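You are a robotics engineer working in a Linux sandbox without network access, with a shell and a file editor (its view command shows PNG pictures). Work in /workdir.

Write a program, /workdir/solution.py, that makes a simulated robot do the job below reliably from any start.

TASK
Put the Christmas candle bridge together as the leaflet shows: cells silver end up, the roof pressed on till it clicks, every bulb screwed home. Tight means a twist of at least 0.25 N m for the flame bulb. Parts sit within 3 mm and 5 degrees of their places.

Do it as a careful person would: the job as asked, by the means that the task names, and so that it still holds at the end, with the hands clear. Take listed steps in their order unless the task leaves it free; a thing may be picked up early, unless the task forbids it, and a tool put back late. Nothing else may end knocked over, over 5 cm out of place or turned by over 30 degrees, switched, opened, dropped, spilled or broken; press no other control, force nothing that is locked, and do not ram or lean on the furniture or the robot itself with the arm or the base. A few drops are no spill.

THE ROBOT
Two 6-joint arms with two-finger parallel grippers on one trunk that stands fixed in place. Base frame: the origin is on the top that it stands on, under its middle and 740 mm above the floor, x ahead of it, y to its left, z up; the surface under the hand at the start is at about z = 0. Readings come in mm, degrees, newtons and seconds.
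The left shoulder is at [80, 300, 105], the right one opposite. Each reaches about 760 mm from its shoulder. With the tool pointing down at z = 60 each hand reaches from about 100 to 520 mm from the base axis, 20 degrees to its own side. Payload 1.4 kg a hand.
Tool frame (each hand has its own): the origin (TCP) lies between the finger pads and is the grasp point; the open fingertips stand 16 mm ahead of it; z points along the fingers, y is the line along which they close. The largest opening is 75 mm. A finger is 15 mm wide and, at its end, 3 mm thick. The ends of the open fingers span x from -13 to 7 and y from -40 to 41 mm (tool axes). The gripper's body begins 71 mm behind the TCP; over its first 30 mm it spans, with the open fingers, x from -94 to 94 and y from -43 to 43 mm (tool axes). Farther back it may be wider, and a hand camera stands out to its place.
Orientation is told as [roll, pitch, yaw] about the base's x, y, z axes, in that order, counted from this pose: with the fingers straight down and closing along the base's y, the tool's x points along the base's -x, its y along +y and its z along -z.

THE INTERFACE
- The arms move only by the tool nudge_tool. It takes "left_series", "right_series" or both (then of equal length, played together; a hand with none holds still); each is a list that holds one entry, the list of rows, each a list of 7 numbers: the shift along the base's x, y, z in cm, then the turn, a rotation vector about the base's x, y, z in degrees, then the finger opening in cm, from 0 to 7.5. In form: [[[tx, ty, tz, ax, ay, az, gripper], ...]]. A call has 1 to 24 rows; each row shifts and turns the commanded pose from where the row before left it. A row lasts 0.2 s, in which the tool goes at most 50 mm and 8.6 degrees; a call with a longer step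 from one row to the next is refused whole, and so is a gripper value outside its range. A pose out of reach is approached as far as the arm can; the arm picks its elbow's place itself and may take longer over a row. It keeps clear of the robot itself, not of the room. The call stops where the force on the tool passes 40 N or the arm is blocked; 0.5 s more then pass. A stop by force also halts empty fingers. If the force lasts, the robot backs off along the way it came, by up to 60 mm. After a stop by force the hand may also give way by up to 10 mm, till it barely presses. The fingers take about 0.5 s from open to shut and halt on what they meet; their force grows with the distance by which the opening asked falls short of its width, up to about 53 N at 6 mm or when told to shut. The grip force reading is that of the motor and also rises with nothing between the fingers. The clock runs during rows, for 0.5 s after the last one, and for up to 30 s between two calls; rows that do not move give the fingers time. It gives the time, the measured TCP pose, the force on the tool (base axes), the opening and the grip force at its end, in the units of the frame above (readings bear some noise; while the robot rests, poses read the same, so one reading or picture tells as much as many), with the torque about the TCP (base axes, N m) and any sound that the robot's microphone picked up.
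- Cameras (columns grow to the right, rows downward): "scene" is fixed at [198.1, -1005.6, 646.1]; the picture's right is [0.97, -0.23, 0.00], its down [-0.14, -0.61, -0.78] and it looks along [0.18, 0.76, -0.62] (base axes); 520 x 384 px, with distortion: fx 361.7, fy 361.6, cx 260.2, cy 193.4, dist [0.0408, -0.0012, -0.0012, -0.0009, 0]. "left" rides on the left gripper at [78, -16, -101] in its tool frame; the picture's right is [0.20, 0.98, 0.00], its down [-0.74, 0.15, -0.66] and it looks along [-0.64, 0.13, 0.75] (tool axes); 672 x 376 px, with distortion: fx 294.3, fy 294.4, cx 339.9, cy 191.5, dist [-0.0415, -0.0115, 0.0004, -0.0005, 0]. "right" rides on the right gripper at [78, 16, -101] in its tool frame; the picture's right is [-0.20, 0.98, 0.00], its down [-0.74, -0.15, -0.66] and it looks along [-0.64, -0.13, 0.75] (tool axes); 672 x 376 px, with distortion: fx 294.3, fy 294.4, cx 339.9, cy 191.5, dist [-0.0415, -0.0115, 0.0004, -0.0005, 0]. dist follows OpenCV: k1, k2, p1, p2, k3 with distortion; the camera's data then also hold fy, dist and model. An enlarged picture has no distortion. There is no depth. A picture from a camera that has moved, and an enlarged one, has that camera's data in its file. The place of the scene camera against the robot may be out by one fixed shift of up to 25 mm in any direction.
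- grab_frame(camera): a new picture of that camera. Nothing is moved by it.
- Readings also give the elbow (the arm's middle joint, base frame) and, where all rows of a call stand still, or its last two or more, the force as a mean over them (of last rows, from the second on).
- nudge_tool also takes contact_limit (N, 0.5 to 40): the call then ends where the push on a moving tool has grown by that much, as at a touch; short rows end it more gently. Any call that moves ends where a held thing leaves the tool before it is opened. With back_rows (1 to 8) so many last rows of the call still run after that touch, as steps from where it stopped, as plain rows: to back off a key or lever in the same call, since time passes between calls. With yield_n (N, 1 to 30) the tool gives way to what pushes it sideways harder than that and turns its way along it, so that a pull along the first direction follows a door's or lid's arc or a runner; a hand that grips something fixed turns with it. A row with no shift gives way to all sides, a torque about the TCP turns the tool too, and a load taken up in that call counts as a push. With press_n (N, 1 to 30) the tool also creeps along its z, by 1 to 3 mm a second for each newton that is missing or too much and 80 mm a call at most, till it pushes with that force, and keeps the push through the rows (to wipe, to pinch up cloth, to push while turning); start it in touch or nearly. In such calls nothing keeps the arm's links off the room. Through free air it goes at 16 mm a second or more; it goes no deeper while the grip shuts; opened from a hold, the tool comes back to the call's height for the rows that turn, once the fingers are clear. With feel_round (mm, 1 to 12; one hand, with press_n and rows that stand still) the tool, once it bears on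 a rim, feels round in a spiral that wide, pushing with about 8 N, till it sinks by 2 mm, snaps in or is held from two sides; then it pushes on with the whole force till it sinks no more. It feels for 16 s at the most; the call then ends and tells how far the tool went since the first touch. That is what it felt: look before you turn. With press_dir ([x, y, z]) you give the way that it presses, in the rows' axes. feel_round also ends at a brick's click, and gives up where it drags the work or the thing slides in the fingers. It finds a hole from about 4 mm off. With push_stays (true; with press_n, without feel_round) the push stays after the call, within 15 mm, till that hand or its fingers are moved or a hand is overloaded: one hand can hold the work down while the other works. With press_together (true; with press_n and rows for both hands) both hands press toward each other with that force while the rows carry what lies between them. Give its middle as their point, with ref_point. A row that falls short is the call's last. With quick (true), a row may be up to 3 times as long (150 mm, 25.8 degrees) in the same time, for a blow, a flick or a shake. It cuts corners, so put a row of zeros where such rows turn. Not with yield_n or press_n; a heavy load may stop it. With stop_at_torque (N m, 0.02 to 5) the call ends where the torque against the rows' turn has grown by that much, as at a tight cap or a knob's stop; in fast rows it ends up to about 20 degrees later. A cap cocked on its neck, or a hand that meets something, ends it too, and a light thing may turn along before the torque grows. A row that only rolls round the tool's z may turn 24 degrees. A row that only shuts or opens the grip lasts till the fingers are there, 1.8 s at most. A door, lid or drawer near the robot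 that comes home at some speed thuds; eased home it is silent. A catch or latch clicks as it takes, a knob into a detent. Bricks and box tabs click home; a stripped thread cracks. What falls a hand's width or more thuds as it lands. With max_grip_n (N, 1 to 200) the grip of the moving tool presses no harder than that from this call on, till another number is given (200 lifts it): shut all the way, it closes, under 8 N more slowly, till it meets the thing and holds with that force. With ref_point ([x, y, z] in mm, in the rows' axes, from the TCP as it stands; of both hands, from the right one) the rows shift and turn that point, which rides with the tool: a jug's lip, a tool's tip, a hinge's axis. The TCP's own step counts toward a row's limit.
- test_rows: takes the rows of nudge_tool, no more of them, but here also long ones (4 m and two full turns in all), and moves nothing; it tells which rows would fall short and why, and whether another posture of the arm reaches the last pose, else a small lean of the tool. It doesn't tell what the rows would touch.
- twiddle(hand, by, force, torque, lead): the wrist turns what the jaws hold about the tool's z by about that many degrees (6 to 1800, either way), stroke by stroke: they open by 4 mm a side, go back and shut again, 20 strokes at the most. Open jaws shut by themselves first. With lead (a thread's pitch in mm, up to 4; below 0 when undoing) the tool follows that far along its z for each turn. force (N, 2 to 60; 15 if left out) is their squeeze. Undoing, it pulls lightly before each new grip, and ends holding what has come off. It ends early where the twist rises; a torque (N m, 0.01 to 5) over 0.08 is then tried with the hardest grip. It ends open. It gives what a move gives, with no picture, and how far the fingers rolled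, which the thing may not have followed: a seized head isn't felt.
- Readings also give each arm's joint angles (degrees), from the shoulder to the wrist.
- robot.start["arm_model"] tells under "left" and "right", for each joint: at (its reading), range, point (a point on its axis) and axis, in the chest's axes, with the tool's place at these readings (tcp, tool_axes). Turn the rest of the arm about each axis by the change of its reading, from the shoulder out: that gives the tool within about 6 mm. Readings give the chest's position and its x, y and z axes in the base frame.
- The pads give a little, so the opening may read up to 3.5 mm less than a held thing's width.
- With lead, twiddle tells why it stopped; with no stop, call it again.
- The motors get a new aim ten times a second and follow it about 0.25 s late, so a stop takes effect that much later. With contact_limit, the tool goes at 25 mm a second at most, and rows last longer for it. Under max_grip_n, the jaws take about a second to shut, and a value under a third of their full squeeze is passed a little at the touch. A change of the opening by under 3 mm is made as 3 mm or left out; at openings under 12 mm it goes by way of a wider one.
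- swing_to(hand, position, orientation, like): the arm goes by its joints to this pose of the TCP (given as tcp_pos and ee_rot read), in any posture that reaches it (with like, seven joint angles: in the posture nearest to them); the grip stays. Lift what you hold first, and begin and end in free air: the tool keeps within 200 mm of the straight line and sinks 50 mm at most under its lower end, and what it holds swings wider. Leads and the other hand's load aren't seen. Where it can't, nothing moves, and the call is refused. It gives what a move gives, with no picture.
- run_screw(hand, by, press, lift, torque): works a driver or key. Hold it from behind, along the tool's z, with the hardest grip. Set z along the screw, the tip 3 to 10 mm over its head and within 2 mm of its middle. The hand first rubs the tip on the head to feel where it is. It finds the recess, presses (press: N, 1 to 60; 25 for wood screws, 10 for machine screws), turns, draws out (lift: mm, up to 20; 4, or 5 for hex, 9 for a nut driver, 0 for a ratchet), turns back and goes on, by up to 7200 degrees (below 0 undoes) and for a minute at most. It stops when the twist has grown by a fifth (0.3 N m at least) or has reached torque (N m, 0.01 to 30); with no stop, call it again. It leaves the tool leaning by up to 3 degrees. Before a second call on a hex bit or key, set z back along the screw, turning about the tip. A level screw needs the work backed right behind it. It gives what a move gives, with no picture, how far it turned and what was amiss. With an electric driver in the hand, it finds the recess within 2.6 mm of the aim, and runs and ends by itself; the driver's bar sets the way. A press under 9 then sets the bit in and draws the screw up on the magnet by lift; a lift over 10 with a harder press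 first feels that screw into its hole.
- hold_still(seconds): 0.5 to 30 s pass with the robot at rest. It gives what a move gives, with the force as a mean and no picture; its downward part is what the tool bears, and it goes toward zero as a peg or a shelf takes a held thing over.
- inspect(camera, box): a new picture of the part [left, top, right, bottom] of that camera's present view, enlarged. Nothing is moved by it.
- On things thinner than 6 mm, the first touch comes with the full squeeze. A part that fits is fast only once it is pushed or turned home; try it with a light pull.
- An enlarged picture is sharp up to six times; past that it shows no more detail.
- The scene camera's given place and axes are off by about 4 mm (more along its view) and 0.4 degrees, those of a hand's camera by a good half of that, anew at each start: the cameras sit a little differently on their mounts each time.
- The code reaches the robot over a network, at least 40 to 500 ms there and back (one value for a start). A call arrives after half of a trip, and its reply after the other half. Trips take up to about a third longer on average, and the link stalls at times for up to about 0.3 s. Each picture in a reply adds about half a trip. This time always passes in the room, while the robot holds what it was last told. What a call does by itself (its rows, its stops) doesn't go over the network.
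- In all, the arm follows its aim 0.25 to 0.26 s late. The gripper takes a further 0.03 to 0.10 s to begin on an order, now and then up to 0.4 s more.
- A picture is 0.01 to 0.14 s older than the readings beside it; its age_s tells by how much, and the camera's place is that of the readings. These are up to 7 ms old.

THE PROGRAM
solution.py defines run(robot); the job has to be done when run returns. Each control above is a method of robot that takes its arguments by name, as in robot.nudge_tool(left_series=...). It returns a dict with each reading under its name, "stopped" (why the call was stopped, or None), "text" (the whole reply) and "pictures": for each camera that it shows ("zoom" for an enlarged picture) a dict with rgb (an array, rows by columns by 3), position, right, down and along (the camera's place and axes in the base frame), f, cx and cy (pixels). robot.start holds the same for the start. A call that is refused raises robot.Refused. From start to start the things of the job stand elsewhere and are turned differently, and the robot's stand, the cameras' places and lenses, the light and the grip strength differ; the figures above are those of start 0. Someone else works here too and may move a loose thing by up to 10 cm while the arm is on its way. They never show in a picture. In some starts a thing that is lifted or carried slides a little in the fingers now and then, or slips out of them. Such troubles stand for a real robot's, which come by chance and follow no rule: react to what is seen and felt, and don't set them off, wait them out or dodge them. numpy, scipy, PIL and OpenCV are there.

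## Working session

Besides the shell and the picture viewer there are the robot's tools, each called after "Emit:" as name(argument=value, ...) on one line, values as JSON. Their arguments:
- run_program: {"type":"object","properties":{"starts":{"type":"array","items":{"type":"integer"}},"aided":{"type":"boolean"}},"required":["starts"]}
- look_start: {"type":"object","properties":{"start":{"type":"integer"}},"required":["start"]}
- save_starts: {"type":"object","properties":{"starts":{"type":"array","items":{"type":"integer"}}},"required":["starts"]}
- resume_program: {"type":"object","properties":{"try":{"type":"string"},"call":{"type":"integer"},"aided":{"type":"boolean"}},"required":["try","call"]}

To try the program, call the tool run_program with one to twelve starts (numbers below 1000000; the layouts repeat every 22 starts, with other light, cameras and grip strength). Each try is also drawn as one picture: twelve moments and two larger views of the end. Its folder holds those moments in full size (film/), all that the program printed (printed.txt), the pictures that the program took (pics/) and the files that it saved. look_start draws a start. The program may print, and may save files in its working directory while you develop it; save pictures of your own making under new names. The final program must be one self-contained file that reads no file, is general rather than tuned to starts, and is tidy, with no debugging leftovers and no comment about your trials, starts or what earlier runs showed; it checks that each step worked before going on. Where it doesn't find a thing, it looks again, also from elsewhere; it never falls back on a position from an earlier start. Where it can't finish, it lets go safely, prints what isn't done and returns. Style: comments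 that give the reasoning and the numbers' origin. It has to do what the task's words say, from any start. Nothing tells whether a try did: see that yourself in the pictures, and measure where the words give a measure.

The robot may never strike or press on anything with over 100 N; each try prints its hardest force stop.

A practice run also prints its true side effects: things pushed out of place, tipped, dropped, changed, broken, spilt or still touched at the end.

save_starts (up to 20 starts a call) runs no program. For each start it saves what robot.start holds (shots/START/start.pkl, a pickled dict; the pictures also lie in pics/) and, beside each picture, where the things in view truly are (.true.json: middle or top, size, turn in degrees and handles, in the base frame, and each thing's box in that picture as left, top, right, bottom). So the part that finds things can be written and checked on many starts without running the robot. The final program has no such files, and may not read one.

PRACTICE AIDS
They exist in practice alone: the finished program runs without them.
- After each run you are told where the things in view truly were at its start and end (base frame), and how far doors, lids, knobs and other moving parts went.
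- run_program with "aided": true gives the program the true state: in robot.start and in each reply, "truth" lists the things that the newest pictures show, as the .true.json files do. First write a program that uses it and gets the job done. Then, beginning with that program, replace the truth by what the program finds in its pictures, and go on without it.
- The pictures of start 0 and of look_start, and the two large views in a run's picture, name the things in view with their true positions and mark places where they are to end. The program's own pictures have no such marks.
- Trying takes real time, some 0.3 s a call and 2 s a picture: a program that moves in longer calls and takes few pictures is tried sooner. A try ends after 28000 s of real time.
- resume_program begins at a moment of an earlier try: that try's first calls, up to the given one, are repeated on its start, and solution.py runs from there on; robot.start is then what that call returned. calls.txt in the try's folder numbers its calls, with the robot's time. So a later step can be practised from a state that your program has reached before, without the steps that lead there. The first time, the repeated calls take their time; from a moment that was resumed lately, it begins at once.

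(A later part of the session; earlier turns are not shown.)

```bash
cd /workdir && cat src/a_base.py src/b_track.py src/c_things.py
```

```text
import contextlib
import copy
import functools
import math

import cv2
import numpy as np
from scipy.spatial import ConvexHull
from scipy.spatial.transform import Rotation

cv2.setNumThreads(1)
HANDS = ("left", "right")
EX, EY, EZ = np.eye(3)
DEG = math.pi / 180


# ---------------------------------------------------------------- geometry (mm, radians)

def rot(v):
    """The rotation matrix of a rotation vector, or a stack of them."""
    v = np.asarray(v, float)
    return cv2.Rodrigues(v)[0] if v.ndim == 1 else Rotation.from_rotvec(v).as_matrix()


def rotvec(R):
    """The rotation vector of R; written out because OpenCV rounds tiny turns to nothing."""
    v = np.array([R[2, 1] - R[1, 2], R[0, 2] - R[2, 0], R[1, 0] - R[0, 1]]) / 2
    s, c = np.linalg.norm(v), (np.trace(R) - 1) / 2
    if c < -0.9:
        return cv2.Rodrigues(np.ascontiguousarray(R))[0].ravel()
    return v * (math.atan2(s, c) / s if s > 1e-9 else 1.0)


def pose(p=(0, 0, 0), R=np.eye(3)):
    """A 4 x 4 pose, or a stack of them."""
    p = np.asarray(p, float)
    T = np.zeros(np.broadcast_shapes(p.shape[:-1], R.shape[:-2]) + (4, 4))
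    T[..., :3, :3], T[..., :3, 3], T[..., 3, 3] = R, p, 1.0
    return T


def inv(T):
    R = np.swapaxes(T[..., :3, :3], -1, -2)
    return pose(-(R @ T[..., :3, 3:])[..., 0], R)


def apply(T, X):
    """Points carried by a pose; a stack of poses gives a stack of point sets."""
    X = np.asarray(X, float) @ np.swapaxes(T[..., :3, :3], -1, -2)
    return X + (T[:3, 3] if T.ndim == 2 else T[..., None, :3, 3])


def unit(v):
    v = np.asarray(v, float)
    return v / np.maximum(np.linalg.norm(v, axis=-1, keepdims=True), 1e-12)


def norm(v):
    return float(np.linalg.norm(v))


def cross(a, b):
    return a[..., [1, 2, 0]] * b[..., [2, 0, 1]] - a[..., [2, 0, 1]] * b[..., [1, 2, 0]]


def angle(a, b):
    return math.atan2(norm(cross(a, b)), float(np.dot(a, b)))


def wrap(a):
    return (a + math.pi) % (2 * math.pi) - math.pi


def turn_between(a, b):
    """The smallest rotation that takes direction a to direction b."""
    n = cross(a, b)
    if norm(n) < 1e-9:
        n = cross(a, EX if abs(a[0]) < 0.9 else EY)
    return rot(unit(n) * angle(a, b))


def shifted(T, d):
    return pose(T[..., :3, 3] + d, T[..., :3, :3])


def turned(T, v, about):
    """T turned by the rotation vector v about a point."""
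    return pose(about, rot(v)) @ shifted(T, -np.asarray(about))


def moved(T, step):
    """T shifted by step[:3] and turned about its own origin by step[3:]."""
    return pose(T[:3, 3] + step[:3], rot(step[3:]) @ T[:3, :3])


def gap(A, B):
    """The step that leads from pose A to pose B."""
    return np.concatenate([B[:3, 3] - A[:3, 3], rotvec(B[:3, :3] @ A[:3, :3].T)])


def on_table(x, y, yaw=0.0):
    return pose((x, y, 0), rot(EZ * yaw))


def yaw_of(T):
    return math.atan2(T[1, 0], T[0, 0])


DOWN = np.diag([-1.0, 1.0, -1.0])


def tool_axes(heading, lean=0.0):
    """Tool axes: the hand's camera looks toward `heading`, and the fingers lean that way from straight down."""
    return rot(np.multiply.outer(heading, EZ)) @ rot(np.multiply.outer(lean, -EY)) @ DOWN


def read_pose(reply, hand):
    roll, pitch, yaw = np.radians(reply[hand + "_ee_rot"])
    return pose(reply[hand + "_tcp_pos"], rot(EZ * yaw) @ rot(EY * pitch) @ rot(EX * roll) @ DOWN)


# ---------------------------------------------------------------- kinematics

class Chain:
    """One arm's kinematics. The link lengths are those of robot.start["arm_model"] folded back to zero angles.

    Its third joint never moves and is left out. All methods also take stacks."""
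    SHOULDER, UPPER, FORE, WRIST, REACH, OFFSET = 20.0, 264.0, (-60.0, 245.0), 74.0, 166.3, 44.0

    def __init__(self, start, hand):
        model = start["arm_model"][hand]
        self.sign = 1.0 if hand == "right" else -1.0
        self.foot = np.array([*model["point"][0][:2], start["chest position"][2]]).round()
        self.limits = np.radians(np.delete(np.array(model["range"], float), 2, axis=0))

    def frames(self, q):
        """The tool's pose, and a point on and the direction of each joint's axis."""
        s, q = self.sign, np.asarray(q)[..., None]
        q1, q2, q3, q4, q5, q6 = (q[..., k, :] for k in range(6))
        out, n = np.cos(q1) * EX + s * np.sin(q1) * EY, np.cos(q1) * EY - s * np.sin(q1) * EX

        def tipped(a):
            return out * np.sin(a) + EZ * np.cos(a), out * np.cos(a) - EZ * np.sin(a)

        shoulder = self.foot + self.SHOULDER * out
        elbow = shoulder + self.UPPER * tipped(q2)[0]
        u, v = tipped(q2 + q3)
        wrist = elbow + self.FORE[1] * u + self.FORE[0] * v
        u, v = tipped(q2 + q3 + q4)
        centre = wrist + self.WRIST * u
        z = u * np.sin(q5) + s * n * np.cos(q5)
        w = cross(z, v)
        x, y = v * np.cos(q6) + s * w * np.sin(q6), w * np.cos(q6) - s * v * np.sin(q6)
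        return (pose(centre + self.REACH * z + self.OFFSET * x, np.stack([x, y, z], -1)),
                np.stack([self.foot + 0 * n, shoulder, elbow, wrist, centre, centre], -2),
                np.stack([s * EZ + 0 * n, n, n, n, s * v, s * z], -2))

    def forward(self, q):
        return self.frames(q)[0]

    def inverse(self, T, strict=False):
        """Joint angles with the elbow up, limits unchecked. Out of reach they are the nearest, or NaN if `strict`."""
        s = self.sign
        x, y, z = (T[..., :3, k] for k in range(3))
        centre = T[..., :3, 3] - self.REACH * z - self.OFFSET * x - self.foot
        q1 = np.arctan2(centre[..., 1], centre[..., 0])
        c, d = np.cos(q1), np.sin(q1)
        z_out, z_across = z[..., 0] * c + z[..., 1] * d, z[..., 1] * c - z[..., 0] * d
        pitch = np.arctan2(z_out, z[..., 2]) % (2 * math.pi)
        q5 = np.arctan2(np.hypot(z_out, z[..., 2]), s * z_across)
        r = np.hypot(centre[..., 0], centre[..., 1]) - self.WRIST * np.sin(pitch) - self.SHOULDER
        h = centre[..., 2] - self.WRIST * np.cos(pitch)
        fore = math.hypot(*self.FORE)
        bend = (r * r + h * h - self.UPPER ** 2 - fore ** 2) / (2 * self.UPPER * fore)
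        bend = np.arccos(np.where(strict & (np.abs(bend) > 1), np.nan, bend.clip(-1, 1)))
        q2 = np.arctan2(r, h) - np.arctan2(fore * np.sin(bend), self.UPPER + fore * np.cos(bend))
        q3 = bend - math.atan2(*self.FORE)
        v = np.stack([c * np.cos(pitch), d * np.cos(pitch), -np.sin(pitch)], -1)
        q6 = s * np.arctan2(-(y * v).sum(-1), (x * v).sum(-1))
        return np.stack([s * q1, q2, q3, wrap(pitch - q2 - q3), q5, q6], -1)


# ---------------------------------------------------------------- shapes

class Solid:
    """A convex piece of a thing: corners for its outline, faces for what it hides."""

    def __init__(self, corners, colour=None, coarse=None):
        self.corners, self.colour = np.array(corners, float), colour
        faces = ConvexHull(self.corners if coarse is None else coarse).equations
        self.faces = np.unique(faces.round(4), axis=0)
        self.centre = (self.corners.min(0) + self.corners.max(0)) / 2
        self.radius = np.linalg.norm(self.corners - self.centre, axis=1).max()

    def entry(self, eye, rays):
        """After how many of its own lengths each ray from the eye enters this solid; infinite if it passes by."""
        rate, room = rays @ self.faces[:, :3].T, -(self.faces[:, :3] @ eye + self.faces[:, 3])
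        t = room / np.where(np.abs(rate) < 1e-9, 1e-9, rate)
        enter, leave = np.where(rate < 0, t, 0).max(1), np.where(rate >= 0, t, np.inf).min(1)
        return np.where(enter < leave, enter, np.inf)

    def hides(self, eye, X):
        """Which points lie behind this solid by more than 1 mm, seen from the eye."""
        return self.entry(eye, X - eye) < 1 - 1.0 / np.linalg.norm(X - eye, axis=1)

    def distance(self, X):
        """A lower bound of the points' distance from the solid; below zero inside."""
        return (X @ self.faces[:, :3].T + self.faces[:, 3]).max(-1)


class Rim:
    """The round mouth of a hole, seen from the side that `facing` points to along z."""

    def __init__(self, centre, radius, colour, facing=1):
        self.centre, self.radius, self.colour, self.facing = np.array(centre, float), radius, colour, facing
        self.corners = ring(radius, 0, 32) + centre


def slab(lo, hi):
    """A box to keep clear of: its pose, half sizes and the radius of its upright edges."""
    lo, hi = np.array(lo, float), np.array(hi, float)
    return pose((lo + hi) / 2), (hi - lo) / 2 - (2, 2, 0), 2.0


def rod(radius, a, b):
    a, b = np.array(a, float), np.array(b, float)
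    return pose((a + b) / 2, turn_between(EZ, b - a)), EZ * norm(b - a) / 2, radius


def ring(radius, z, n):
    a = np.arange(n) * 2 * math.pi / n
    return np.c_[radius * np.cos(a), radius * np.sin(a), np.full(n, float(z))]


def lathe(profile, colour=None, at=(0, 0, 0)):
    """A turned solid from (radius, z) pairs."""
    fine, coarse = (np.vstack([ring(r, z, n) for r, z in profile]) + at for n in (40, 12))
    return Solid(fine, colour, coarse)


def block(lo, hi, colour=None, bevel=0.0):
    lo, hi = np.array(lo, float), np.array(hi, float)
    signs = np.array([[i, j, k] for i in (-1, 1) for j in (-1, 1) for k in (-1, 1)])
    sharp = (lo + hi) / 2 + signs * (hi - lo) / 2
    if not bevel:
        return Solid(sharp, colour)
    fan = np.array([unit([i, j, k]) for i in (0, 1) for j in (0, 1) for k in (0, 1) if i + j + k])
    return Solid(np.vstack([c + bevel * s * (fan - 1) for c, s in zip(sharp, signs)]), colour, sharp)


# ---------------------------------------------------------------- pictures

def feature(rgb, colour):
    """A measure that is higher on a thing of this colour than on what surrounds it; ratios, so light matters little."""
    r, g, b = rgb[..., 0] + 4, rgb[..., 1] + 4, rgb[..., 2] + 4
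    if colour == "red":
        return np.clip((1 - np.maximum(g, b) / r - 0.3) / 0.3, 0, 1)
    if colour in ("dark", "slate"):
        return -np.log(np.maximum(np.maximum(r, g), b))
    if colour == "white":
        return np.log(np.minimum(np.minimum(r, g), b)) - 3 * np.clip(b / r - 1, 0, 0.3)
    if colour == "yellow":
        return np.clip((1 - b / g - 0.05) / 0.6, -0.2, 1)
    if colour == "wood":
        return np.clip((1 - b / g + 0.15) / 0.45, 0, 1)
    if colour == "green":
        return np.clip(1 - r / g, -0.8, 0.5) - np.log(b)  # a cell's shiny edges mirror the table, but darker
    return 0.7 * np.log(g) - np.clip(np.log(b / r) / 0.35, 0, 1)


HAND_FOCUS, TABLE_BLUE = 294.3, np.array([107.0, 130.0, 151.0])


def balance(data):
    """Gains that take out a camera's cast and brightness; the bluest fifth of what is not dark is the table."""
    rgb = data["rgb"][::3, ::3].reshape(-1, 3) + 1.0
    rgb = rgb[rgb[:, 1] > 60]
    blue = np.log(rgb[:, 2] / rgb[:, 0])
    return TABLE_BLUE / np.median(rgb[np.abs(blue - np.percentile(blue, 85)) < 0.07], 0)


class Picture:
    """An undistorted picture; T is the camera's pose (right, down, along) as well as it is known."""
    maps = {}

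    def __init__(self, data, gains=(1, 1, 1)):
        rgb = np.ascontiguousarray(data["rgb"])
        self.h, self.w = rgb.shape[:2]
        self.f, self.c = float(data["f"]), np.array([data["cx"], data["cy"]], float)
        if "dist" in data:
            key = (self.w, self.f, *self.c, *data["dist"])
            if key not in self.maps:
                K, flat = ([[self.f, 0, self.c[0]], [0, fy, self.c[1]], [0, 0, 1]] for fy in (data["fy"], self.f))
                self.maps[key] = cv2.initUndistortRectifyMap(np.array(K), np.array(data["dist"], float), None,
                                                             np.array(flat), (self.w, self.h), cv2.CV_32FC1)
            rgb = cv2.remap(rgb, *self.maps[key], cv2.INTER_CUBIC, borderMode=cv2.BORDER_REPLICATE)
            self.c -= 0.64  # so that whole and enlarged pictures of one view lie on each other
        self.rgb, self.enlarged = rgb * np.array(gains, np.float32), "dist" not in data
        u, _, v = np.linalg.svd(np.array([data["right"], data["down"], data["along"]], float).T)
        self.given = pose(data["position"], u @ v)
        self.T = self.given
        self.covered = np.zeros((self.h, self.w), np.uint8)

    def pixels(self, C):
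        return self.c + self.f * C[..., :2] / np.maximum(C[..., 2:], 1.0)

    def project(self, X):
        return self.pixels(apply(inv(self.T), X))

    def scale(self, X):
        """Pixels to a millimetre at the point X."""
        return self.f / max((X - self.T[:3, 3]) @ self.T[:3, 2], 0.5 * norm(X - self.T[:3, 3]), 1.0)

    def window(self, uv, half, scale):
        """A square part of this view to draw in, and the affine map that leads there."""
        view, corner = copy.copy(self), np.round(uv - half)
        view.f, view.c = self.f * scale, (self.c - corner) * scale
        view.w = view.h = int(2 * half * scale) + 1
        return view, np.c_[np.eye(2), -corner] * scale

    def rays(self, uv):
        d = (np.asarray(uv, float) - self.c) / self.f
        return np.concatenate([d, np.ones_like(d[..., :1])], -1) @ self.T[:3, :3].T

    def on_level(self, uv, z):
        d = self.rays(uv)
        return self.T[:3, 3] + d * (z - self.T[2, 3]) / np.minimum(d[..., 2:], -1e-3)

    def shows(self, uv, border=3):
        """Which pixels lie in the picture and are not covered by the hand's own fingers."""
        u, v = np.round(uv[..., 0]).astype(int), np.round(uv[..., 1]).astype(int)
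        ok = (u >= border) & (v >= border) & (u < self.w - border) & (v < self.h - border)
        return ok & (self.covered[np.clip(v, 0, self.h - 1), np.clip(u, 0, self.w - 1)] == 0)

    def outline(self, corners, T):
        """The outline of a convex solid at pose T, as points in the camera's axes; None if it is out of sight."""
        C = apply(inv(self.T) @ T, corners)
        near = 0.3 * np.linalg.norm(C, axis=1).min() + 1
        front = C[:, 2] > near
        if front.sum() < 3:
            return None
        if not front.all():
            a, b = C[front][::1 + front.sum() // 30, None], C[~front][None, ::1 + (~front).sum() // 30]
            cut = a + (b - a) * (a[..., 2:] - near) / (a[..., 2:] - b[..., 2:])
            C = np.vstack([C[front], cut.reshape(-1, 3)])
        uv = self.pixels(C)
        if (uv.max(0) < 0).any() or (uv.min(0) > (self.w, self.h)).any():
            return None
        return C[cv2.convexHull(uv.astype(np.float32), returnPoints=False).ravel()]

    def paint(self, mask, solids, T, value=1, margin=0):
        for s in solids:
            C = self.outline(s.corners, T) if isinstance(s, Solid) else None
            if C is not None:
                uv = self.pixels(C).clip(-8e3, 8e3) + margin
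                cv2.fillConvexPoly(mask, np.round(uv * 8).astype(np.int32), value, shift=3)
        return mask

    def blank(self):
        return np.zeros((self.h, self.w), np.uint8)

    def grown(self, mask, by):
        """The mask made wider by so many pixels of a whole picture, or narrower if that is below zero."""
< truncated lines 364-397 >
... np.roll(uv, -1, 0) - uv
        length = np.linalg.norm(side, axis=1) + 1e-9
        ends = np.cumsum(length)
        at = np.arange(spacing / 2, ends[-1], min(spacing, ends[-1] / 16))
        i = np.searchsorted(ends, at)
        j = (i + 1) % len(C)
        t = (1 - (ends[i] - at) / length[i])[:, None]
        t = t * C[i, 2:] / (t * C[i, 2:] + (1 - t) * C[j, 2:])
        P, n = C[i] + t * (C[j] - C[i]), np.c_[side[i, 1], -side[i, 0]] / length[i, None]
        p = pic.pixels(P)
        ok = pic.shows(p + 2 * n) & pic.shows(p - 2 * n)
        found.append((apply(to_thing, P[ok]), p[ok], n[ok], np.full(ok.sum(), k)))
    if not found:
        return np.zeros((0, 3)), np.zeros((0, 2)), np.zeros((0, 2)), np.zeros(0, int)
    X, uv, n, owner = (np.concatenate(a) for a in zip(*found))
    keep = np.ones(len(X), bool)
    # An outline in front of another piece of its own colour does not show.
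    for colour in {pieces[k].colour for k in polygons}:
        same = [k for k in polygons if pieces[k].colour == colour]
        if len(same) > 1:
            mask = pic.blank()
            for k in same:
                cv2.fillConvexPoly(mask, np.round(polygons[k].clip(-8e3, 8e3) * 8).astype(np.int32), 1, shift=3)
            u, v = np.round(uv + 2.5 * n).astype(int).clip(0, (pic.w - 1, pic.h - 1)).T
            keep &= ~(np.isin(owner, same) & (mask[v, u] > 0))
    for solids, S in [(pieces, T), *others]:
        M = inv(S) @ T
        e, Y = apply(M, eye), apply(M, X)
        rays = (Y - e) / np.linalg.norm(Y - e, axis=1)[:, None]
        for k, s in enumerate(solids):
            if isinstance(s, Solid):
                d = s.centre - e
                near = keep & (d @ d - (rays @ d) ** 2 < s.radius ** 2)
                if solids is pieces:
                    near &= owner != k
                if near.any():
                    keep[near] = ~s.hides(e, Y[near])
    return X[keep], uv[keep], n[keep], owner[keep]


def find_edges(pic, uv, n, colours, reach):
    """For each point, how far along its normal the colour's edge lies, and whether one was found."""
    steps = np.arange(-reach - 3, reach + 4)
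    at = (uv[:, None] + steps[None, :, None] * n[:, None]).astype(np.float32)
    along = np.c_[-n[:, 1], n[:, 0]].astype(np.float32)[:, None]
    rgb = sum(cv2.remap(pic.rgb, at + k * along, None, cv2.INTER_LINEAR, borderMode=cv2.BORDER_REPLICATE)
              for k in (-1, 0, 1)) / 3
    F = np.zeros(rgb.shape[:2], np.float32)
    for colour in set(colours):
        rows = colours == colour
        F[rows] = feature(rgb[rows], colour)

    def drop(values):
        return (values[:, 1:-5] + values[:, 2:-4] - values[:, 4:-2] - values[:, 5:-1]) / 2

    fall = np.minimum(drop(F), 0.9) + 0.05 * (F[:, 2:-4] - F[:, 4:-2])
    # From close by any sharp step will do for an edge; so too for the roof, which may be lighter than its own shadow.
    if pic.enlarged or "slate" in colours:
        change = np.linalg.norm(drop(np.log(rgb + 4)), axis=-1)
        fall = np.maximum(fall, np.minimum(2.2 * change, 0.17 + 0.3 * change))
    fall = fall * pic.shows(at[:, 5:-1]) * pic.shows(at[:, 1:-5])
    best = np.argmax(fall * (1 - 0.5 * (steps[3:-3] / (reach + 1)) ** 2), 1)
    rows = np.arange(len(uv))
    # The share of the inner colour in the pixels across the edge places it to a fraction of a pixel.
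    window = rgb[rows[:, None], best[:, None] + np.arange(7)]
    inner, outer = window[:, :2].mean(1), window[:, 5:].mean(1)
    step = inner - outer
    share = np.einsum("nkc,nc->nk", window[:, 1:6] - outer[:, None], step) / ((step * step).sum(1)[:, None] + 1e-3)
    good = (fall[rows, best] > 0.17) & (np.linalg.norm(step, axis=1) > 7)
    return best - reach - 2.5 + share.clip(-0.1, 1.1).sum(1), good


class Fit:
    """A fitted pose: info is the inverse covariance of (shift, turn about the thing's origin) in base axes."""

    def __init__(self, T, info, hits, total):
        self.T, self.info, self.hits, self.total = T, info, hits, total
        self.share = hits / max(total, 1)


def fit_edges(views, pieces, T, doubt, reaches, begin=None):
    """Move a model until its edges lie on those in the pictures.

    views holds (picture, what else stands in it); doubt is the covariance of the pose given; reaches are the search
    widths, from coarse to fine. Their unit is a pixel, or 0.2 mm if that is more: the models are no better."""
    start, prior, T = T, np.linalg.inv(doubt), T if begin is None else begin
    names = np.array([str(s.colour) for s in pieces])
    info, hits, total = np.zeros((6, 6)), 0, 0
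    for reach in reaches:
        J, miss, total = [], [], 0
        for pic, others in views:
            grain = max(1.0, 0.2 * pic.scale(T[:3, 3]))
            X, uv, n, owner = edge_points(pic, pieces, T, others, 4 * grain)
            total += len(X)
            if len(X) == 0:
                continue
            d, good = find_edges(pic, uv, n, names[owner], round(reach * grain))
            arm = X[good] @ T[:3, :3].T
            C = apply(inv(pic.T), arm + T[:3, 3])
            g = np.c_[n[good], -(n[good] * C[:, :2]).sum(1) / C[:, 2]] * pic.f / C[:, 2:] @ pic.T[:3, :3].T
            J.append(np.c_[g / grain, cross(arm, g) / grain, np.ones(len(g))])
            miss.append(d[good] / grain)
        if sum(len(m) for m in miss) < 6:
            return Fit(T, np.zeros((6, 6)), 0, total)
        J, miss = np.vstack(J), np.concatenate(miss)
        away = gap(start, T)
        move = np.zeros(7)
        for scale in np.geomspace(reach, max(0.2 * reach, 0.7), 5):
            r = miss - J @ move
            # Neighbouring edge points share their errors, so many count for little more than twenty.
            w = 1 / (1 + (r / scale) ** 2) ** 2 / max(0.5, 0.1 * reach) ** 2 / (1 + len(r) / 20)
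            # The seventh unknown lets blur move all edges in or out by half a unit, which is then not taken for depth.
            full = (J * w[:, None]).T @ J + np.diag([0] * 6 + [1 / 0.5 ** 2])
            move = np.linalg.solve(full + np.pad(prior, (0, 1)), J.T @ (w * miss) - np.r_[prior @ away, 0])
        info = full[:6, :6] - np.outer(full[:6, 6], full[6, :6]) / full[6, 6]
        T = moved(T, move[:6])
        hits = int((np.abs(miss - J @ move) < 1.3).sum())
    return Fit(T, info, hits, total)


def match_outline(pic, kind, votes, uv, extent):
    """Resting poses within `extent` pixels of uv whose outline suits the votes (1 for, -1 against), with scores up to 1.

    The best of each rest and half turn is given, best first."""
    size = kind.radius * pic.scale(pic.on_level(uv, 20))
    view, warp = pic.window(uv, 1.5 * size + extent, min(1.0, (14 + kind.radius / 6) / size))
    field = cv2.warpAffine(votes, warp, (view.w, view.h))
    trim = [s for s in kind.pieces if s.colour != kind.pieces[0].colour and s.centre[2] > kind.pieces[0].centre[2]]
    best = {}
    for k, (rest, period) in enumerate(kind.rests):
        centre = apply(rest, kind.pieces[0].centre)
        X = pic.on_level(uv, centre[2])
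        for yaw in np.arange(0, period + 1e-3 * (period == 0), min(15 * DEG, 20 / kind.radius)):
            T = pose(X, rot(EZ * yaw)) @ shifted(rest, -centre)
            inner = view.paint(view.paint(view.blank(), kind.body, T), trim, T, 0)
            outer = cv2.dilate(inner, np.ones((3, 3), np.uint8), iterations=3)
            if inner.sum() < 8:
                continue
            u, v, w, h = cv2.boundingRect(outer)
            outer -= cv2.dilate(inner, np.ones((3, 3), np.uint8))
            stencil = (inner / inner.sum() - outer / max(outer.sum(), 1)).astype(np.float32)[v:v + h, u:u + w] / 2
            _, score, _, corner = cv2.minMaxLoc(cv2.matchTemplate(field, stencil, cv2.TM_CCORR))
            if score > best.get((k, yaw // math.pi), (0, 0))[1]:
                best[k, yaw // math.pi] = shifted(T, view.on_level(view.project(X) + corner - (u, v), centre[2]) - X), score
    return sorted(best.values(), key=lambda match: -match[1])


def spread(shift, turn, R=np.eye(3)):
    """The covariance of a pose from standard errors (mm, degrees) along the axes R."""
    B = np.kron(np.eye(2), R)
    return B @ np.diag(np.r_[np.ones(3) * shift, np.ones(3) * turn * DEG] ** 2) @ B.T


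# ---------------------------------------------------------------- the things (sizes fitted to enlarged pictures, mm)

class Kind:
    """A kind of thing, with its origin in the middle of its foot and z up its axis.

    pieces are what it shows, prisms what it takes up, and shade its colour class. Each rest is a way that it can lie
    on the table: a pose, and the turn about the upright after which it looks the same again (0: it is round)."""

    def __init__(self, name, count, shade, pieces, prisms, rests, width=0.0):
        self.name, self.count, self.shade, self.pieces, self.prisms = name, count, shade, pieces, prisms
        self.rests, self.width, self.seats, self.on_bridge = rests, width, (), pieces
        self.body = [s for s in pieces if s.colour in (pieces[0].colour, "silver")]
        corners = np.vstack([s.corners for s in pieces])
        self.low, self.high = corners.min(0), corners.max(0)
        self.centre, self.radius = (self.low + self.high) / 2, norm(self.high - self.low) / 2
        rng, body = np.random.default_rng(0), pieces[0]
        self.face = np.prod(np.sort(np.ptp(body.corners, axis=0))[1:])
        a, b = body.corners[rng.integers(len(body.corners), size=(2, 48))]
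        self.inside = body.centre + 0.85 * (a + rng.random((48, 1)) * (b - a) - body.centre)

    def balls_at(self, T):
        """Balls that fill it out when it is carried at the pose T."""
        size = self.high - self.low
        r = size.min() / 2
        counts = np.ceil((size - 2 * r) / r - 0.1).astype(int) + 1
        X = np.stack(np.meshgrid(*map(np.linspace, self.low + r, self.high - r, counts)), -1).reshape(-1, 3)
        if self.rests[0][1] == 0 and size[0] > size[2]:
            X = ring(size[0] / 2 - r, r, 12)
        return np.c_[apply(T, X), np.full(len(X), r * 1.1)]


def lowest(kind, T):
    return min(apply(T, s.corners)[:, 2].min() for s in kind.pieces)


def lying(radius):
    return pose((0, 0, radius), rot(EY * math.pi / 2))


def holder(name, half, height, seats, more, prisms=()):
    lo, hi = (-half[0], -half[1], 0), (*half, height)
    kind = Kind(name, 1, "wood", [block(lo, hi, "wood", 1), *more], [slab(lo, hi), *prisms], [(pose(), math.pi)])
    kind.seats = seats
    return kind


# The bridge's axes: origin on the table under the middle post, x away from the cottage, y along the row.
STEPS = [np.array([0.0, 72.0 * k, 86.9 - 24.0 * abs(k)]) for k in range(-2, 3)]
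POST, PLATE_TOP, EAVES, LIP = 65.9, 16.7, 44.3, 50.9
COTTAGE = np.array([-69.8, 0, 0])
CELL_HOLES = [COTTAGE + (0, y, LIP) for y in (-16, 16)]

RED_PARTS = [block((-97, -189, 0), (29, 189, PLATE_TOP), "red", 1.5)] + [
    block((-23.3, y - 35.4, 13), (23.3, y + 35.4, z), "red", 1.5) for _, y, z in STEPS]
WHITE_PARTS = [block(COTTAGE + (-20.8, -33.9, PLATE_TOP), COTTAGE + (20.8, 33.9, EAVES), "white"),
               block(COTTAGE + (-17.4, -30.2, EAVES), COTTAGE + (17.4, 30.2, LIP), "white")]
BRIDGE = Kind("bridge", 1, "red",
              RED_PARTS + WHITE_PARTS + [lathe([(7, 0), (7, POST)], "dark", s) for s in STEPS]
              + [Rim(s + EZ * POST, 5.5, "dark") for s in STEPS] + [Rim(c, 7.6, "dark") for c in CELL_HOLES],
              [slab(s.corners.min(0), s.corners.max(0)) for s in RED_PARTS + WHITE_PARTS]
              + [rod(7, s, s + EZ * POST) for s in STEPS], [(pose(), 2 * math.pi)])

CELL = Kind("cell", 2, "cell", [lathe([(6.85, 0), (6.85, 33.4)], "green"), lathe([(6.95, 33.4), (6.95, 47.5)]),
                                lathe([(6.95, 47.5), (6.95, 48.3)], "silver")],
            [rod(7, (0, 0, 0), (0, 0, 50))], [(pose(), 0), (lying(7), 2 * math.pi)], 14)
ROOF = Kind("roof", 1, "dark",
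            [Solid([(x, y, z) for x, z in ((-21.2, 0), (21.2, 0), (-21.2, 24.3), (21.2, 24.3), (0, 40.7))
                    for y in (-34.2, 34.2)], "slate")],
            [slab((-21.2, -34.2, 0), (21.2, 34.2, 29)), slab((-13, -34.2, 0), (13, 34.2, 41))], [(pose(), math.pi)], 42)
DISH = Kind("dish", 5, "warm", [lathe([(20.65, 0), (20.65, 10.8)], "yellow")], [rod(21, (0, 0, 0), (0, 0, 12))],
            [(pose(), 0)], 42)
DISH.on_bridge = [lathe([(20.65, 0), (20.65, 10.8)]), Rim((0, 0, 10.8), 20.65, "yellow")]  # there its wall mirrors the red
SLEEVE = Kind("sleeve", 5, "white",
              [lathe([(10.8, 0), (10.8, 61.2)], "white"), Rim((0, 0, 61.2), 7.7, "dark"), Rim((0, 0, 0), 7.7, "dark", -1)],
              [rod(11, (0, 0, 0), (0, 0, 62))], [(pose(), 0), (lying(11), math.pi)], 22)
BULB = Kind("bulb", 5, "warm",
            [lathe([(7.3, 9.6), (9.7, 13.8), (10.3, 20), (10.3, 27.7), (7.8, 37.6), (1.3, 54)], "yellow"),
             lathe([(4.4, 0.5), (4.4, 9.6)])],
            [rod(4.5, (0, 0, 0), (0, 0, 54)), rod(10.4, (0, 0, 10), (0, 0, 33)), rod(8.5, (0, 0, 33), (0, 0, 44))],
            [(lying(10.3), 2 * math.pi)], 21)
PARTS = (CELL, ROOF, DISH, SLEEVE, BULB)

ROW = 47.8 * np.arange(-2, 3)
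HOLDERS = (holder("bulb strip", (22, 119), 17.8, [(BULB, (0, y, 9)) for y in ROW], [Rim((0, y, 17.8), 4.9, "dark") for y in ROW]),
           holder("peg strip", (21.4, 119), 11.8, [(SLEEVE, (0, y, 12)) for y in ROW],
                  [lathe([(6.4, 11.8), (6.4, 33.1)], "wood", (0, y, 0)) for y in ROW], [rod(6.5, (0, y, 0), (0, y, 33.5)) for y in ROW]),
           holder("cell block", (19.9, 42), 22.1, [(CELL, (0, y, 5)) for y in (-21, 21)],
                  [Rim((0, y, 22.1), 7.7, "dark") for y in (-21, 21)]))

# The leaflet stands like a tent; its origin is in the middle of the front edge. Sizes include 8 mm to spare.
LEAFLET = Kind("leaflet", 1, "white", [Solid([(x, y, z) for x, z in ((-8, 0), (148, 273), (160, 273), (260, 0))
                                             for y in (-221, 221)])],
               [(pose((0, 0, 0), rot(EY * 30 * DEG)) @ T, half, r) for T, half, r in [slab((-7, -221, -10), (60, 221, 312))]]
               + [slab((120, -221, 0), (260, 221, 200))], [(pose(), 2 * math.pi)])
TABLE = np.array([(-470, -690), (350, 690)])  # in the bridge's axes; a wall stands behind its far edge

# A finger's sections: z, the x of its two edges, and the y of its two faces counted from the pad.
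FINGER = np.array([(16, 6.5, -5.6, -0.1, 2.9), (-10.1, 7, -27.3, 0.5, 6.8), (-53.9, 8, -55.3, 2.8, 24), (-70, 8.4, -72, 2, 24)])
LINK = Kind("stretch of an arm", 0, None, [lathe([(30, -42), (46, -15), (46, 15), (30, 42)])], [], [])
CARRIAGE = [block((-94, -46, -100), (16, 46, -66))]


def fingers(opening):
    pieces = []
    for side in (-1, 1):
        cuts = [[(x, side * (opening / 2 + y), z) for x in (near, far) for y in (inner, outer)]
                for z, near, far, inner, outer in FINGER]
        pieces += [Solid(cuts[0] + cuts[1], "dark"), Solid(cuts[1] + cuts[2] + cuts[3], "dark")]
    return pieces
```

```bash
cd /workdir && sed -n 175,222p src/b_track.py; cat src/d_belief.py src/e_room.py
```

```text
                uv = self.pixels(C).clip(-8e3, 8e3) + margin
                cv2.fillConvexPoly(mask, np.round(uv * 8).astype(np.int32), value, shift=3)
        return mask

    def blank(self):
        return np.zeros((self.h, self.w), np.uint8)

    def grown(self, mask, by):
        """The mask made wider by so many pixels of a whole picture, or narrower if that is below zero."""
        kernel = cv2.getStructuringElement(cv2.MORPH_ELLIPSE, (2 * round(abs(by) * self.f / HAND_FOCUS) + 1,) * 2)
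        return (cv2.dilate if by > 0 else cv2.erode)(mask.astype(np.uint8), kernel)

    def shades(self):
        """Which pixels have the colour of each kind of thing, after the table's blue was balanced to TABLE_BLUE."""
        r, g, b = np.moveaxis(cv2.GaussianBlur(self.rgb, (0, 0), 0.7) + 4, -1, 0)
        red = np.maximum(g, b) < 0.62 * r
        green = (r + b < 1.76 * g) & (r < 0.8 * g) & (b < 1.08 * g)
        gold = (b < 0.56 * g) & ~red & (r > 0.85 * g)
        wood = (b < 0.82 * g) & ~gold & ~red & (r > g)
        return dict(red=red, green=green, gold=gold, wood=wood, warm=gold | wood | (red & (b < 0.6 * g)),
                    cell=green | ((b > 0.72 * r) & (b < 1.2 * r) & (g > 72)),
                    table=(b > 1.25 * r) & ~green & (g > 60), white=(b > 0.87 * r) & (b < 1.17 * r) & (g > 72),
                    dark=(b > r) & (b < 1.32 * r) & (g < 105))


# ---------------------------------------------------------------- fitting a model's edges to pictures

def edge_points(pic, pieces, T, others, spacing):
    """Points (thing's axes), outward normals (picture) and colours of the edges that the camera can see."""
    to_thing = inv(T) @ pic.T
    eye = to_thing[:3, 3]
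    found, polygons = [], {}
    for k, s in enumerate(pieces):
        if isinstance(s, Rim) and s.facing * unit(eye - s.centre)[2] < 0.25:
            continue
        C = pic.outline(s.corners, T) if s.colour else None
        if C is None or len(C) < 3:
            continue
        uv = pic.pixels(C)
        if isinstance(s, Solid):
            polygons[k] = uv
        side = np.roll(uv, -1, 0) - uv
        length = np.linalg.norm(side, axis=1) + 1e-9
        ends = np.cumsum(length)
        at = np.arange(spacing / 2, ends[-1], min(spacing, ends[-1] / 16))
        i = np.searchsorted(ends, at)
        j = (i + 1) % len(C)


# ---------------------------------------------------------------- what is known, and how well

class Arm(Chain):
    """An arm together with the errors of its readings, which are some millimetres and degrees.

    The errors are a pose of the foot, a pose of the camera on the wrist, and five terms for each joint: an offset,
    an eccentric encoder (sine, cosine), sag under the links' weight, and a rest that only holds nearby."""
    WEIGHTS = np.array([12.0, 10.0, 4.5, 3.5, 7.0])  # newtons; rough values do, since the sag per N m is learned
    NEARBY, NEARBY_RANGE = 0.08 * DEG, 10 * DEG
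    DOUBT = np.r_[[12, 12, 8], np.radians(np.r_[[1.5] * 3, [1, 1, 1, 3, 3, 3], [0.25] * 12, [0, .1, .1, .5, .5, .5]]),
                  [NEARBY] * 6, [4, 4, 4], np.radians([1.5] * 3)]

    def __init__(self, start, hand):
        super().__init__(start, hand)
        self.hand = hand
        self.base, self.slack = pose(self.foot), np.zeros((5, 6))
        self.camera = inv(read_pose(start, hand)) @ Picture(start["pictures"][hand]).given
        self.tcp = inv(self.camera)  # the point between the pads, as the camera sees it
        self.q = self.inverse(read_pose(start, hand))

    def terms(self, q):
        T, points, axes = self.frames(q)
        middles = np.concatenate([(points[..., 1:5, :] + points[..., 2:6, :]) / 2,
                                  points[..., 5:, :] + 70 * T[..., None, :3, 2]], -2)
        carried = np.triu(np.ones((6, 5)), -1) * self.WEIGHTS / 1000
        moments = carried @ middles - carried.sum(1)[:, None] * points
        torque = moments[..., 0] * axes[..., 1] - moments[..., 1] * axes[..., 0]
        return np.stack([np.ones_like(q), np.sin(q), np.cos(q), torque, np.ones_like(q)], -2)

    def links(self, q):
        """For joint readings q: the camera's true pose, and the joints' true points and axes."""
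        T, points, axes = self.frames(q + (self.terms(q) * self.slack).sum(-2))
        B = self.base @ pose(-self.foot)
        return B @ T @ self.camera, apply(B, points), axes @ B[:3, :3].T

    def eye(self, q=None):
        return self.links(self.q if q is None else q)[0]

    def tool(self, q=None):
        return self.eye(q) @ self.tcp

    def solve(self, T):
        """The joint readings at which the tool truly stands at T; NaN where it cannot."""
        true = self.inverse(pose(self.foot) @ inv(self.base) @ T @ inv(self.camera @ self.tcp), strict=True)
        q = true - self.slack[0]
        for _ in range(2):
            q = true - (self.terms(q) * self.slack).sum(-2)
        return q

    def leeway(self, q):
        """How far the nearest joint is from its limit; the elbow counts as stretched 12 degrees before it is."""
        low = np.maximum(self.limits[:, 0], np.radians([-180, -180, 26, -180, -180, -180]))
        return np.nan_to_num(np.minimum(q - low, self.limits[:, 1] - q).min(-1), nan=-9.0)

    def effect(self, X):
        """How each error term moves a thing at X that rides with the camera."""
        eye, points, axes = self.links(self.q)

        def about(directions, origins):
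            return np.vstack([cross(directions, X - origins).T, directions.T])

        joints = about(axes, points)
        return np.hstack([np.eye(6)[:, :3], about(np.eye(3), self.base[:3, 3]), *(joints * t for t in self.terms(self.q)),
                          np.vstack([eye[:3, :3], np.zeros((3, 3))]), about(eye[:3, :3].T, eye[:3, 3])])

    def amend(self, step):
        self.base = moved(self.base, step[:6])
        self.slack = self.slack + step[6:36].reshape(5, 6)
        self.camera = self.camera @ pose(step[36:39], rot(step[39:]))


class Thing:
    """Something on the table. `holder` is the arm that carries it, and `grip` its pose in that tool's axes."""

    def __init__(self, kind, T):
        self.kind, self.T = kind, T
        self.holder = self.grip = self.grip_doubt = self.hold = self.place = None
        self.sightings = self.misses = self.failures = 0

    def amend(self, step):
        self.T = moved(self.T, step)


class Belief:
    """A Kalman filter over the arms' errors and the things' poses: every look at a thing also calibrates the arm."""

    def __init__(self):
        self.members, self.P = [], np.zeros((0, 0))

    def add(self, member, cov):
        n = len(self.P)
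        self.P = np.pad(self.P, (0, len(cov)))
        self.P[n:, n:] = cov
        member.slot = np.arange(n, len(self.P))
        self.members.append(member)

    def remove(self, member):
        if member in self.members:
            self.members.remove(member)
            self.P = np.delete(np.delete(self.P, member.slot, 0), member.slot, 1)
            for other in self.members:
                other.slot = other.slot - len(member.slot) * (other.slot[0] > member.slot[0])

    def doubt(self, member):
        return self.P[np.ix_(member.slot, member.slot)]

    def loosen(self, member, cov):
        self.P[np.ix_(member.slot, member.slot)] += cov

    def arrive(self, arm, q):
        """The arm now reads q: what only held near its last posture fades."""
        if norm(q - arm.q) > 1e-6:
            keep = 0.97 * np.exp(-np.abs(q - arm.q) / arm.NEARBY_RANGE)
            nearby = arm.slot[30:36]
            self.P[nearby] *= keep[:, None]
            self.P[:, nearby] *= keep
            self.P[nearby, nearby] += (1 - keep ** 2) * arm.NEARBY ** 2
            arm.slack[4] *= keep
            arm.q = q

    def seen_from(self, arm, thing):
        """How the thing's pose against the arm's camera hangs on the unknowns, and that pose's covariance."""
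        H = np.zeros((6, len(self.P)))
        H[:, thing.slot] = np.eye(6)
        if arm:
            H[:, arm.slot] = -arm.effect(thing.T[:3, 3])
        return H, H @ self.P @ H.T

    def absorb(self, H, S, step, info):
        """Take in a fit that began with the covariance S, moved by `step` and brought the information `info`."""
        gain = np.linalg.solve(S, H @ self.P).T
        self.P -= gain @ (S - np.linalg.inv(np.linalg.inv(S) + info)) @ gain.T
        self.P = (self.P + self.P.T) / 2
        change = gain @ step
        for member in self.members:
            member.amend(change[member.slot])

    def pin(self, arm, thing, T, cov):
        """The thing is at T, within that covariance: in the room, or against the arm's hand if one is given."""
        H, S = self.seen_from(arm, thing)
        self.absorb(H, S, S @ np.linalg.solve(S + cov, gap(thing.T, T)), np.linalg.inv(cov))


# ---------------------------------------------------------------- keeping clear

def balls_between(a, b, radius, count):
    return np.c_[np.linspace(a, b, count), np.full(count, radius)]


def hand_balls(sign, opening):
    """The gripper as balls (x, y, z, radius) in the tool's axes; small and close at the tips, where room is tight."""
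    balls = []
    for z, count in ((14.5, 3), (8, 3), (1, 4), (-6, 5), (-13, 5), (-22, 5), (-33, 4), (-45, 4), (-58, 4)):
        r = np.interp(-z, -FINGER[:, 0], FINGER[:, 4]) / 2
        far = max(-7 - 0.8 * (16 - z), -30) - 1.3 * max(-13 - z, 0)
        for y in (opening / 2 + r, -opening / 2 - r):
            balls.append(balls_between((7 - r, y, z), (far + r, y, z), r, count))
    for x in (-78, -52, -26, -2):
        balls.append(balls_between((x, -30, -85), (x, 30, -85), 15, 4))
    balls.append(balls_between((-44, 0, -112), (-44, 0, -166), 38, 3))
    balls.append(balls_between((5, 6 * sign, -115), (66, 14 * sign, -112), 10, 4))
    balls.append([(84, 16 * sign, -108, 18)])
    return np.vstack(balls)


def arm_balls(points, axes):
    """Upper arm, forearm and wrist as balls; the forearm leaves the elbow 60 mm to one side."""
    _, shoulder, elbow, wrist, centre, _ = np.moveaxis(points, -2, 0)
    along, across = unit(wrist - elbow), cross(unit(wrist - elbow), axes[..., 2, :])
    bend = elbow + 14.3 * along + 58.3 * across
    spans = ((shoulder, elbow, (0.5, 0.67, 0.83, 1)), (bend, wrist, (0, 0.17, 0.33, 0.5, 0.67, 0.83, 1)), (wrist, centre, (0.5,)),
             (centre, centre + 45 * cross(unit(centre - wrist), axes[..., 3, :]), (1,)))
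    X = np.stack([a + s * (b - a) for a, b, shares in spans for s in shares], -2)
    return X, np.array([44.0, 44, 44, 52, 48] + [40] * 8)


class Room:
    """What one arm has to keep clear of: the table's top, and prisms with rounded edges (T, half sizes, radius).

    Its hand also stays above the height `floor`."""

    def __init__(self, arm, prisms, floor=0.0):
        self.arm, self.prisms, self.floor = arm, [], floor
        for T, half, radius in prisms:
            extent = np.abs(T[:3, :3]) @ (half + (radius, radius, 0))
            self.prisms.append((inv(T), half, radius, T[:3, 3] - extent, T[:3, 3] + extent))

    def distances(self, X, radii, far=30.0):
        """For each set of balls in the stack X, how far it is from each prism, counted up to `far`."""
        sets, radii = len(X), np.tile(radii, len(X))
        X = X.reshape(-1, 3)
        found = np.full((sets, len(self.prisms)), far)
        low, high = X.T - radii - far, X.T + radii + far
        all_low, all_high = low.min(1), high.max(1)
        for k, (M, half, radius, lo, hi) in enumerate(self.prisms):
            if (all_low > hi).any() or (all_high < lo).any():
                continue
            near = np.flatnonzero((low[2] < hi[2]) & (low[0] < hi[0]) & (high[0] > lo[0]) & (low[1] < hi[1]) & (high[1] > lo[1]))
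            out = np.abs(apply(M, X[near])) - half
            side, end = np.hypot(np.maximum(out[:, 0], 0), np.maximum(out[:, 1], 0)) - radius, out[:, 2]
            d = np.full(len(X), far)
            d[near] = np.hypot(np.maximum(side, 0), np.maximum(end, 0)) + np.minimum(np.maximum(side, end), 0) - radii[near]
            found[:, k] = d.reshape(sets, -1).min(1)
        return found

    def clearances(self, Q, balls):
        """For each posture, how far the arm and the balls on its tool are from each prism, from itself, and last from the floor.

        What is far from the fingertips is less exactly known and modelled, so it is counted up to 5 mm larger."""
        eye, points, axes = self.arm.links(Q)
        X = apply(eye @ self.arm.tcp, balls[:, :3])
        radii = balls[:, 3] + np.clip((-balls[:, 2] - 20) / 15, 0, 5)
        links, thick = arm_balls(points, axes)
        own = np.linalg.norm(X[:, ::4, None] - links[:, None, :4], axis=-1) - radii[::4, None] - thick[:4]
        return np.c_[self.distances(np.concatenate([X, links], 1), np.r_[radii, thick]), own.min((1, 2)),
                     (links[..., 2] - thick).min(1), (X[..., 2] - radii).min(1) - self.floor]

    def clearance(self, Q, balls):
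        return self.clearances(Q, balls).min(1) if len(Q) else np.zeros(0)


LEVERS = np.array([450.0, 450, 350, 260, 210, 130])  # about how far the hand's outermost part goes for a radian


def length(dq):
    return np.linalg.norm(dq * LEVERS, axis=-1)


def find_route(room, start, goal, balls, rng, margin=14.0):
    """Corners of a free way in joint space, or None. Two trees grow toward each other, then corners are cut."""
    ends = np.array([start, goal])
    tight = room.clearances(ends, balls) - 1  # what is close at either end may be left or neared along a slope

    def free_share(a, b):
        count = int(length(b - a) / 9) + 2
        Q = np.linspace(a, b, count)
        need = np.minimum((tight + 0.12 * length(Q[:, None] - ends)[..., None]).min(1), margin)
        hit = np.flatnonzero((room.clearances(Q, balls) < need).any(1))
        return 1.0 if len(hit) == 0 else max(hit[0] - 2, 0) / count

    def grow(tree, toward, most):
        k = int(np.argmin(length(np.array([q for q, _ in tree]) - toward)))
        a = tree[k][0]
        b = a + (toward - a) * min(1.0, most / max(length(toward - a), 1e-6))
        share = free_share(a, b)
        if share > 0:
            tree.append((a + share * (b - a), k))
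        return share

    def branch(tree):
        k, way = len(tree) - 1, []
        while k is not None:
            way.append(tree[k][0])
            k = tree[k][1]
        return way

    if free_share(start, goal) == 1:
        return [start, goal]
    trees, limits = ([(start, None)], [(goal, None)]), room.arm.limits + np.radians([4, -4])
    for turn in range(700):
        mine, other = trees[turn % 2], trees[1 - turn % 2]
        # Samples lie between the ends, with the arm drawn back and up, and spread wider as the search goes on.
        sample = start + rng.random(6) * (goal - start) - rng.random() * np.radians([0, 30, 10, 0, 0, 0])
        sample = np.clip(sample + rng.normal(size=6) * (0.15 + turn / 400), *limits.T)
        if grow(mine, sample, 250) > 0 and grow(other, mine[-1][0], 9e3) == 1:
            break
    else:
        return None
    way = branch(trees[0])[::-1] + branch(trees[1])[1:]
    for _ in range(25):
        i, j = np.sort(rng.choice(len(way) - 1, 2))
        a, b = (way[k] + rng.random() * (way[k + 1] - way[k]) for k in (i, j))
        if i < j and free_share(a, b) == 1:
            way = way[:i + 1] + [a, b] + way[j + 1:]
    corners, i = [start], 0
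    while i < len(way) - 1:
        i = next(j for j in range(len(way) - 1, i, -1) if j == i + 1 or free_share(way[i], way[j]) == 1)
        corners.append(way[i])
    return corners
```

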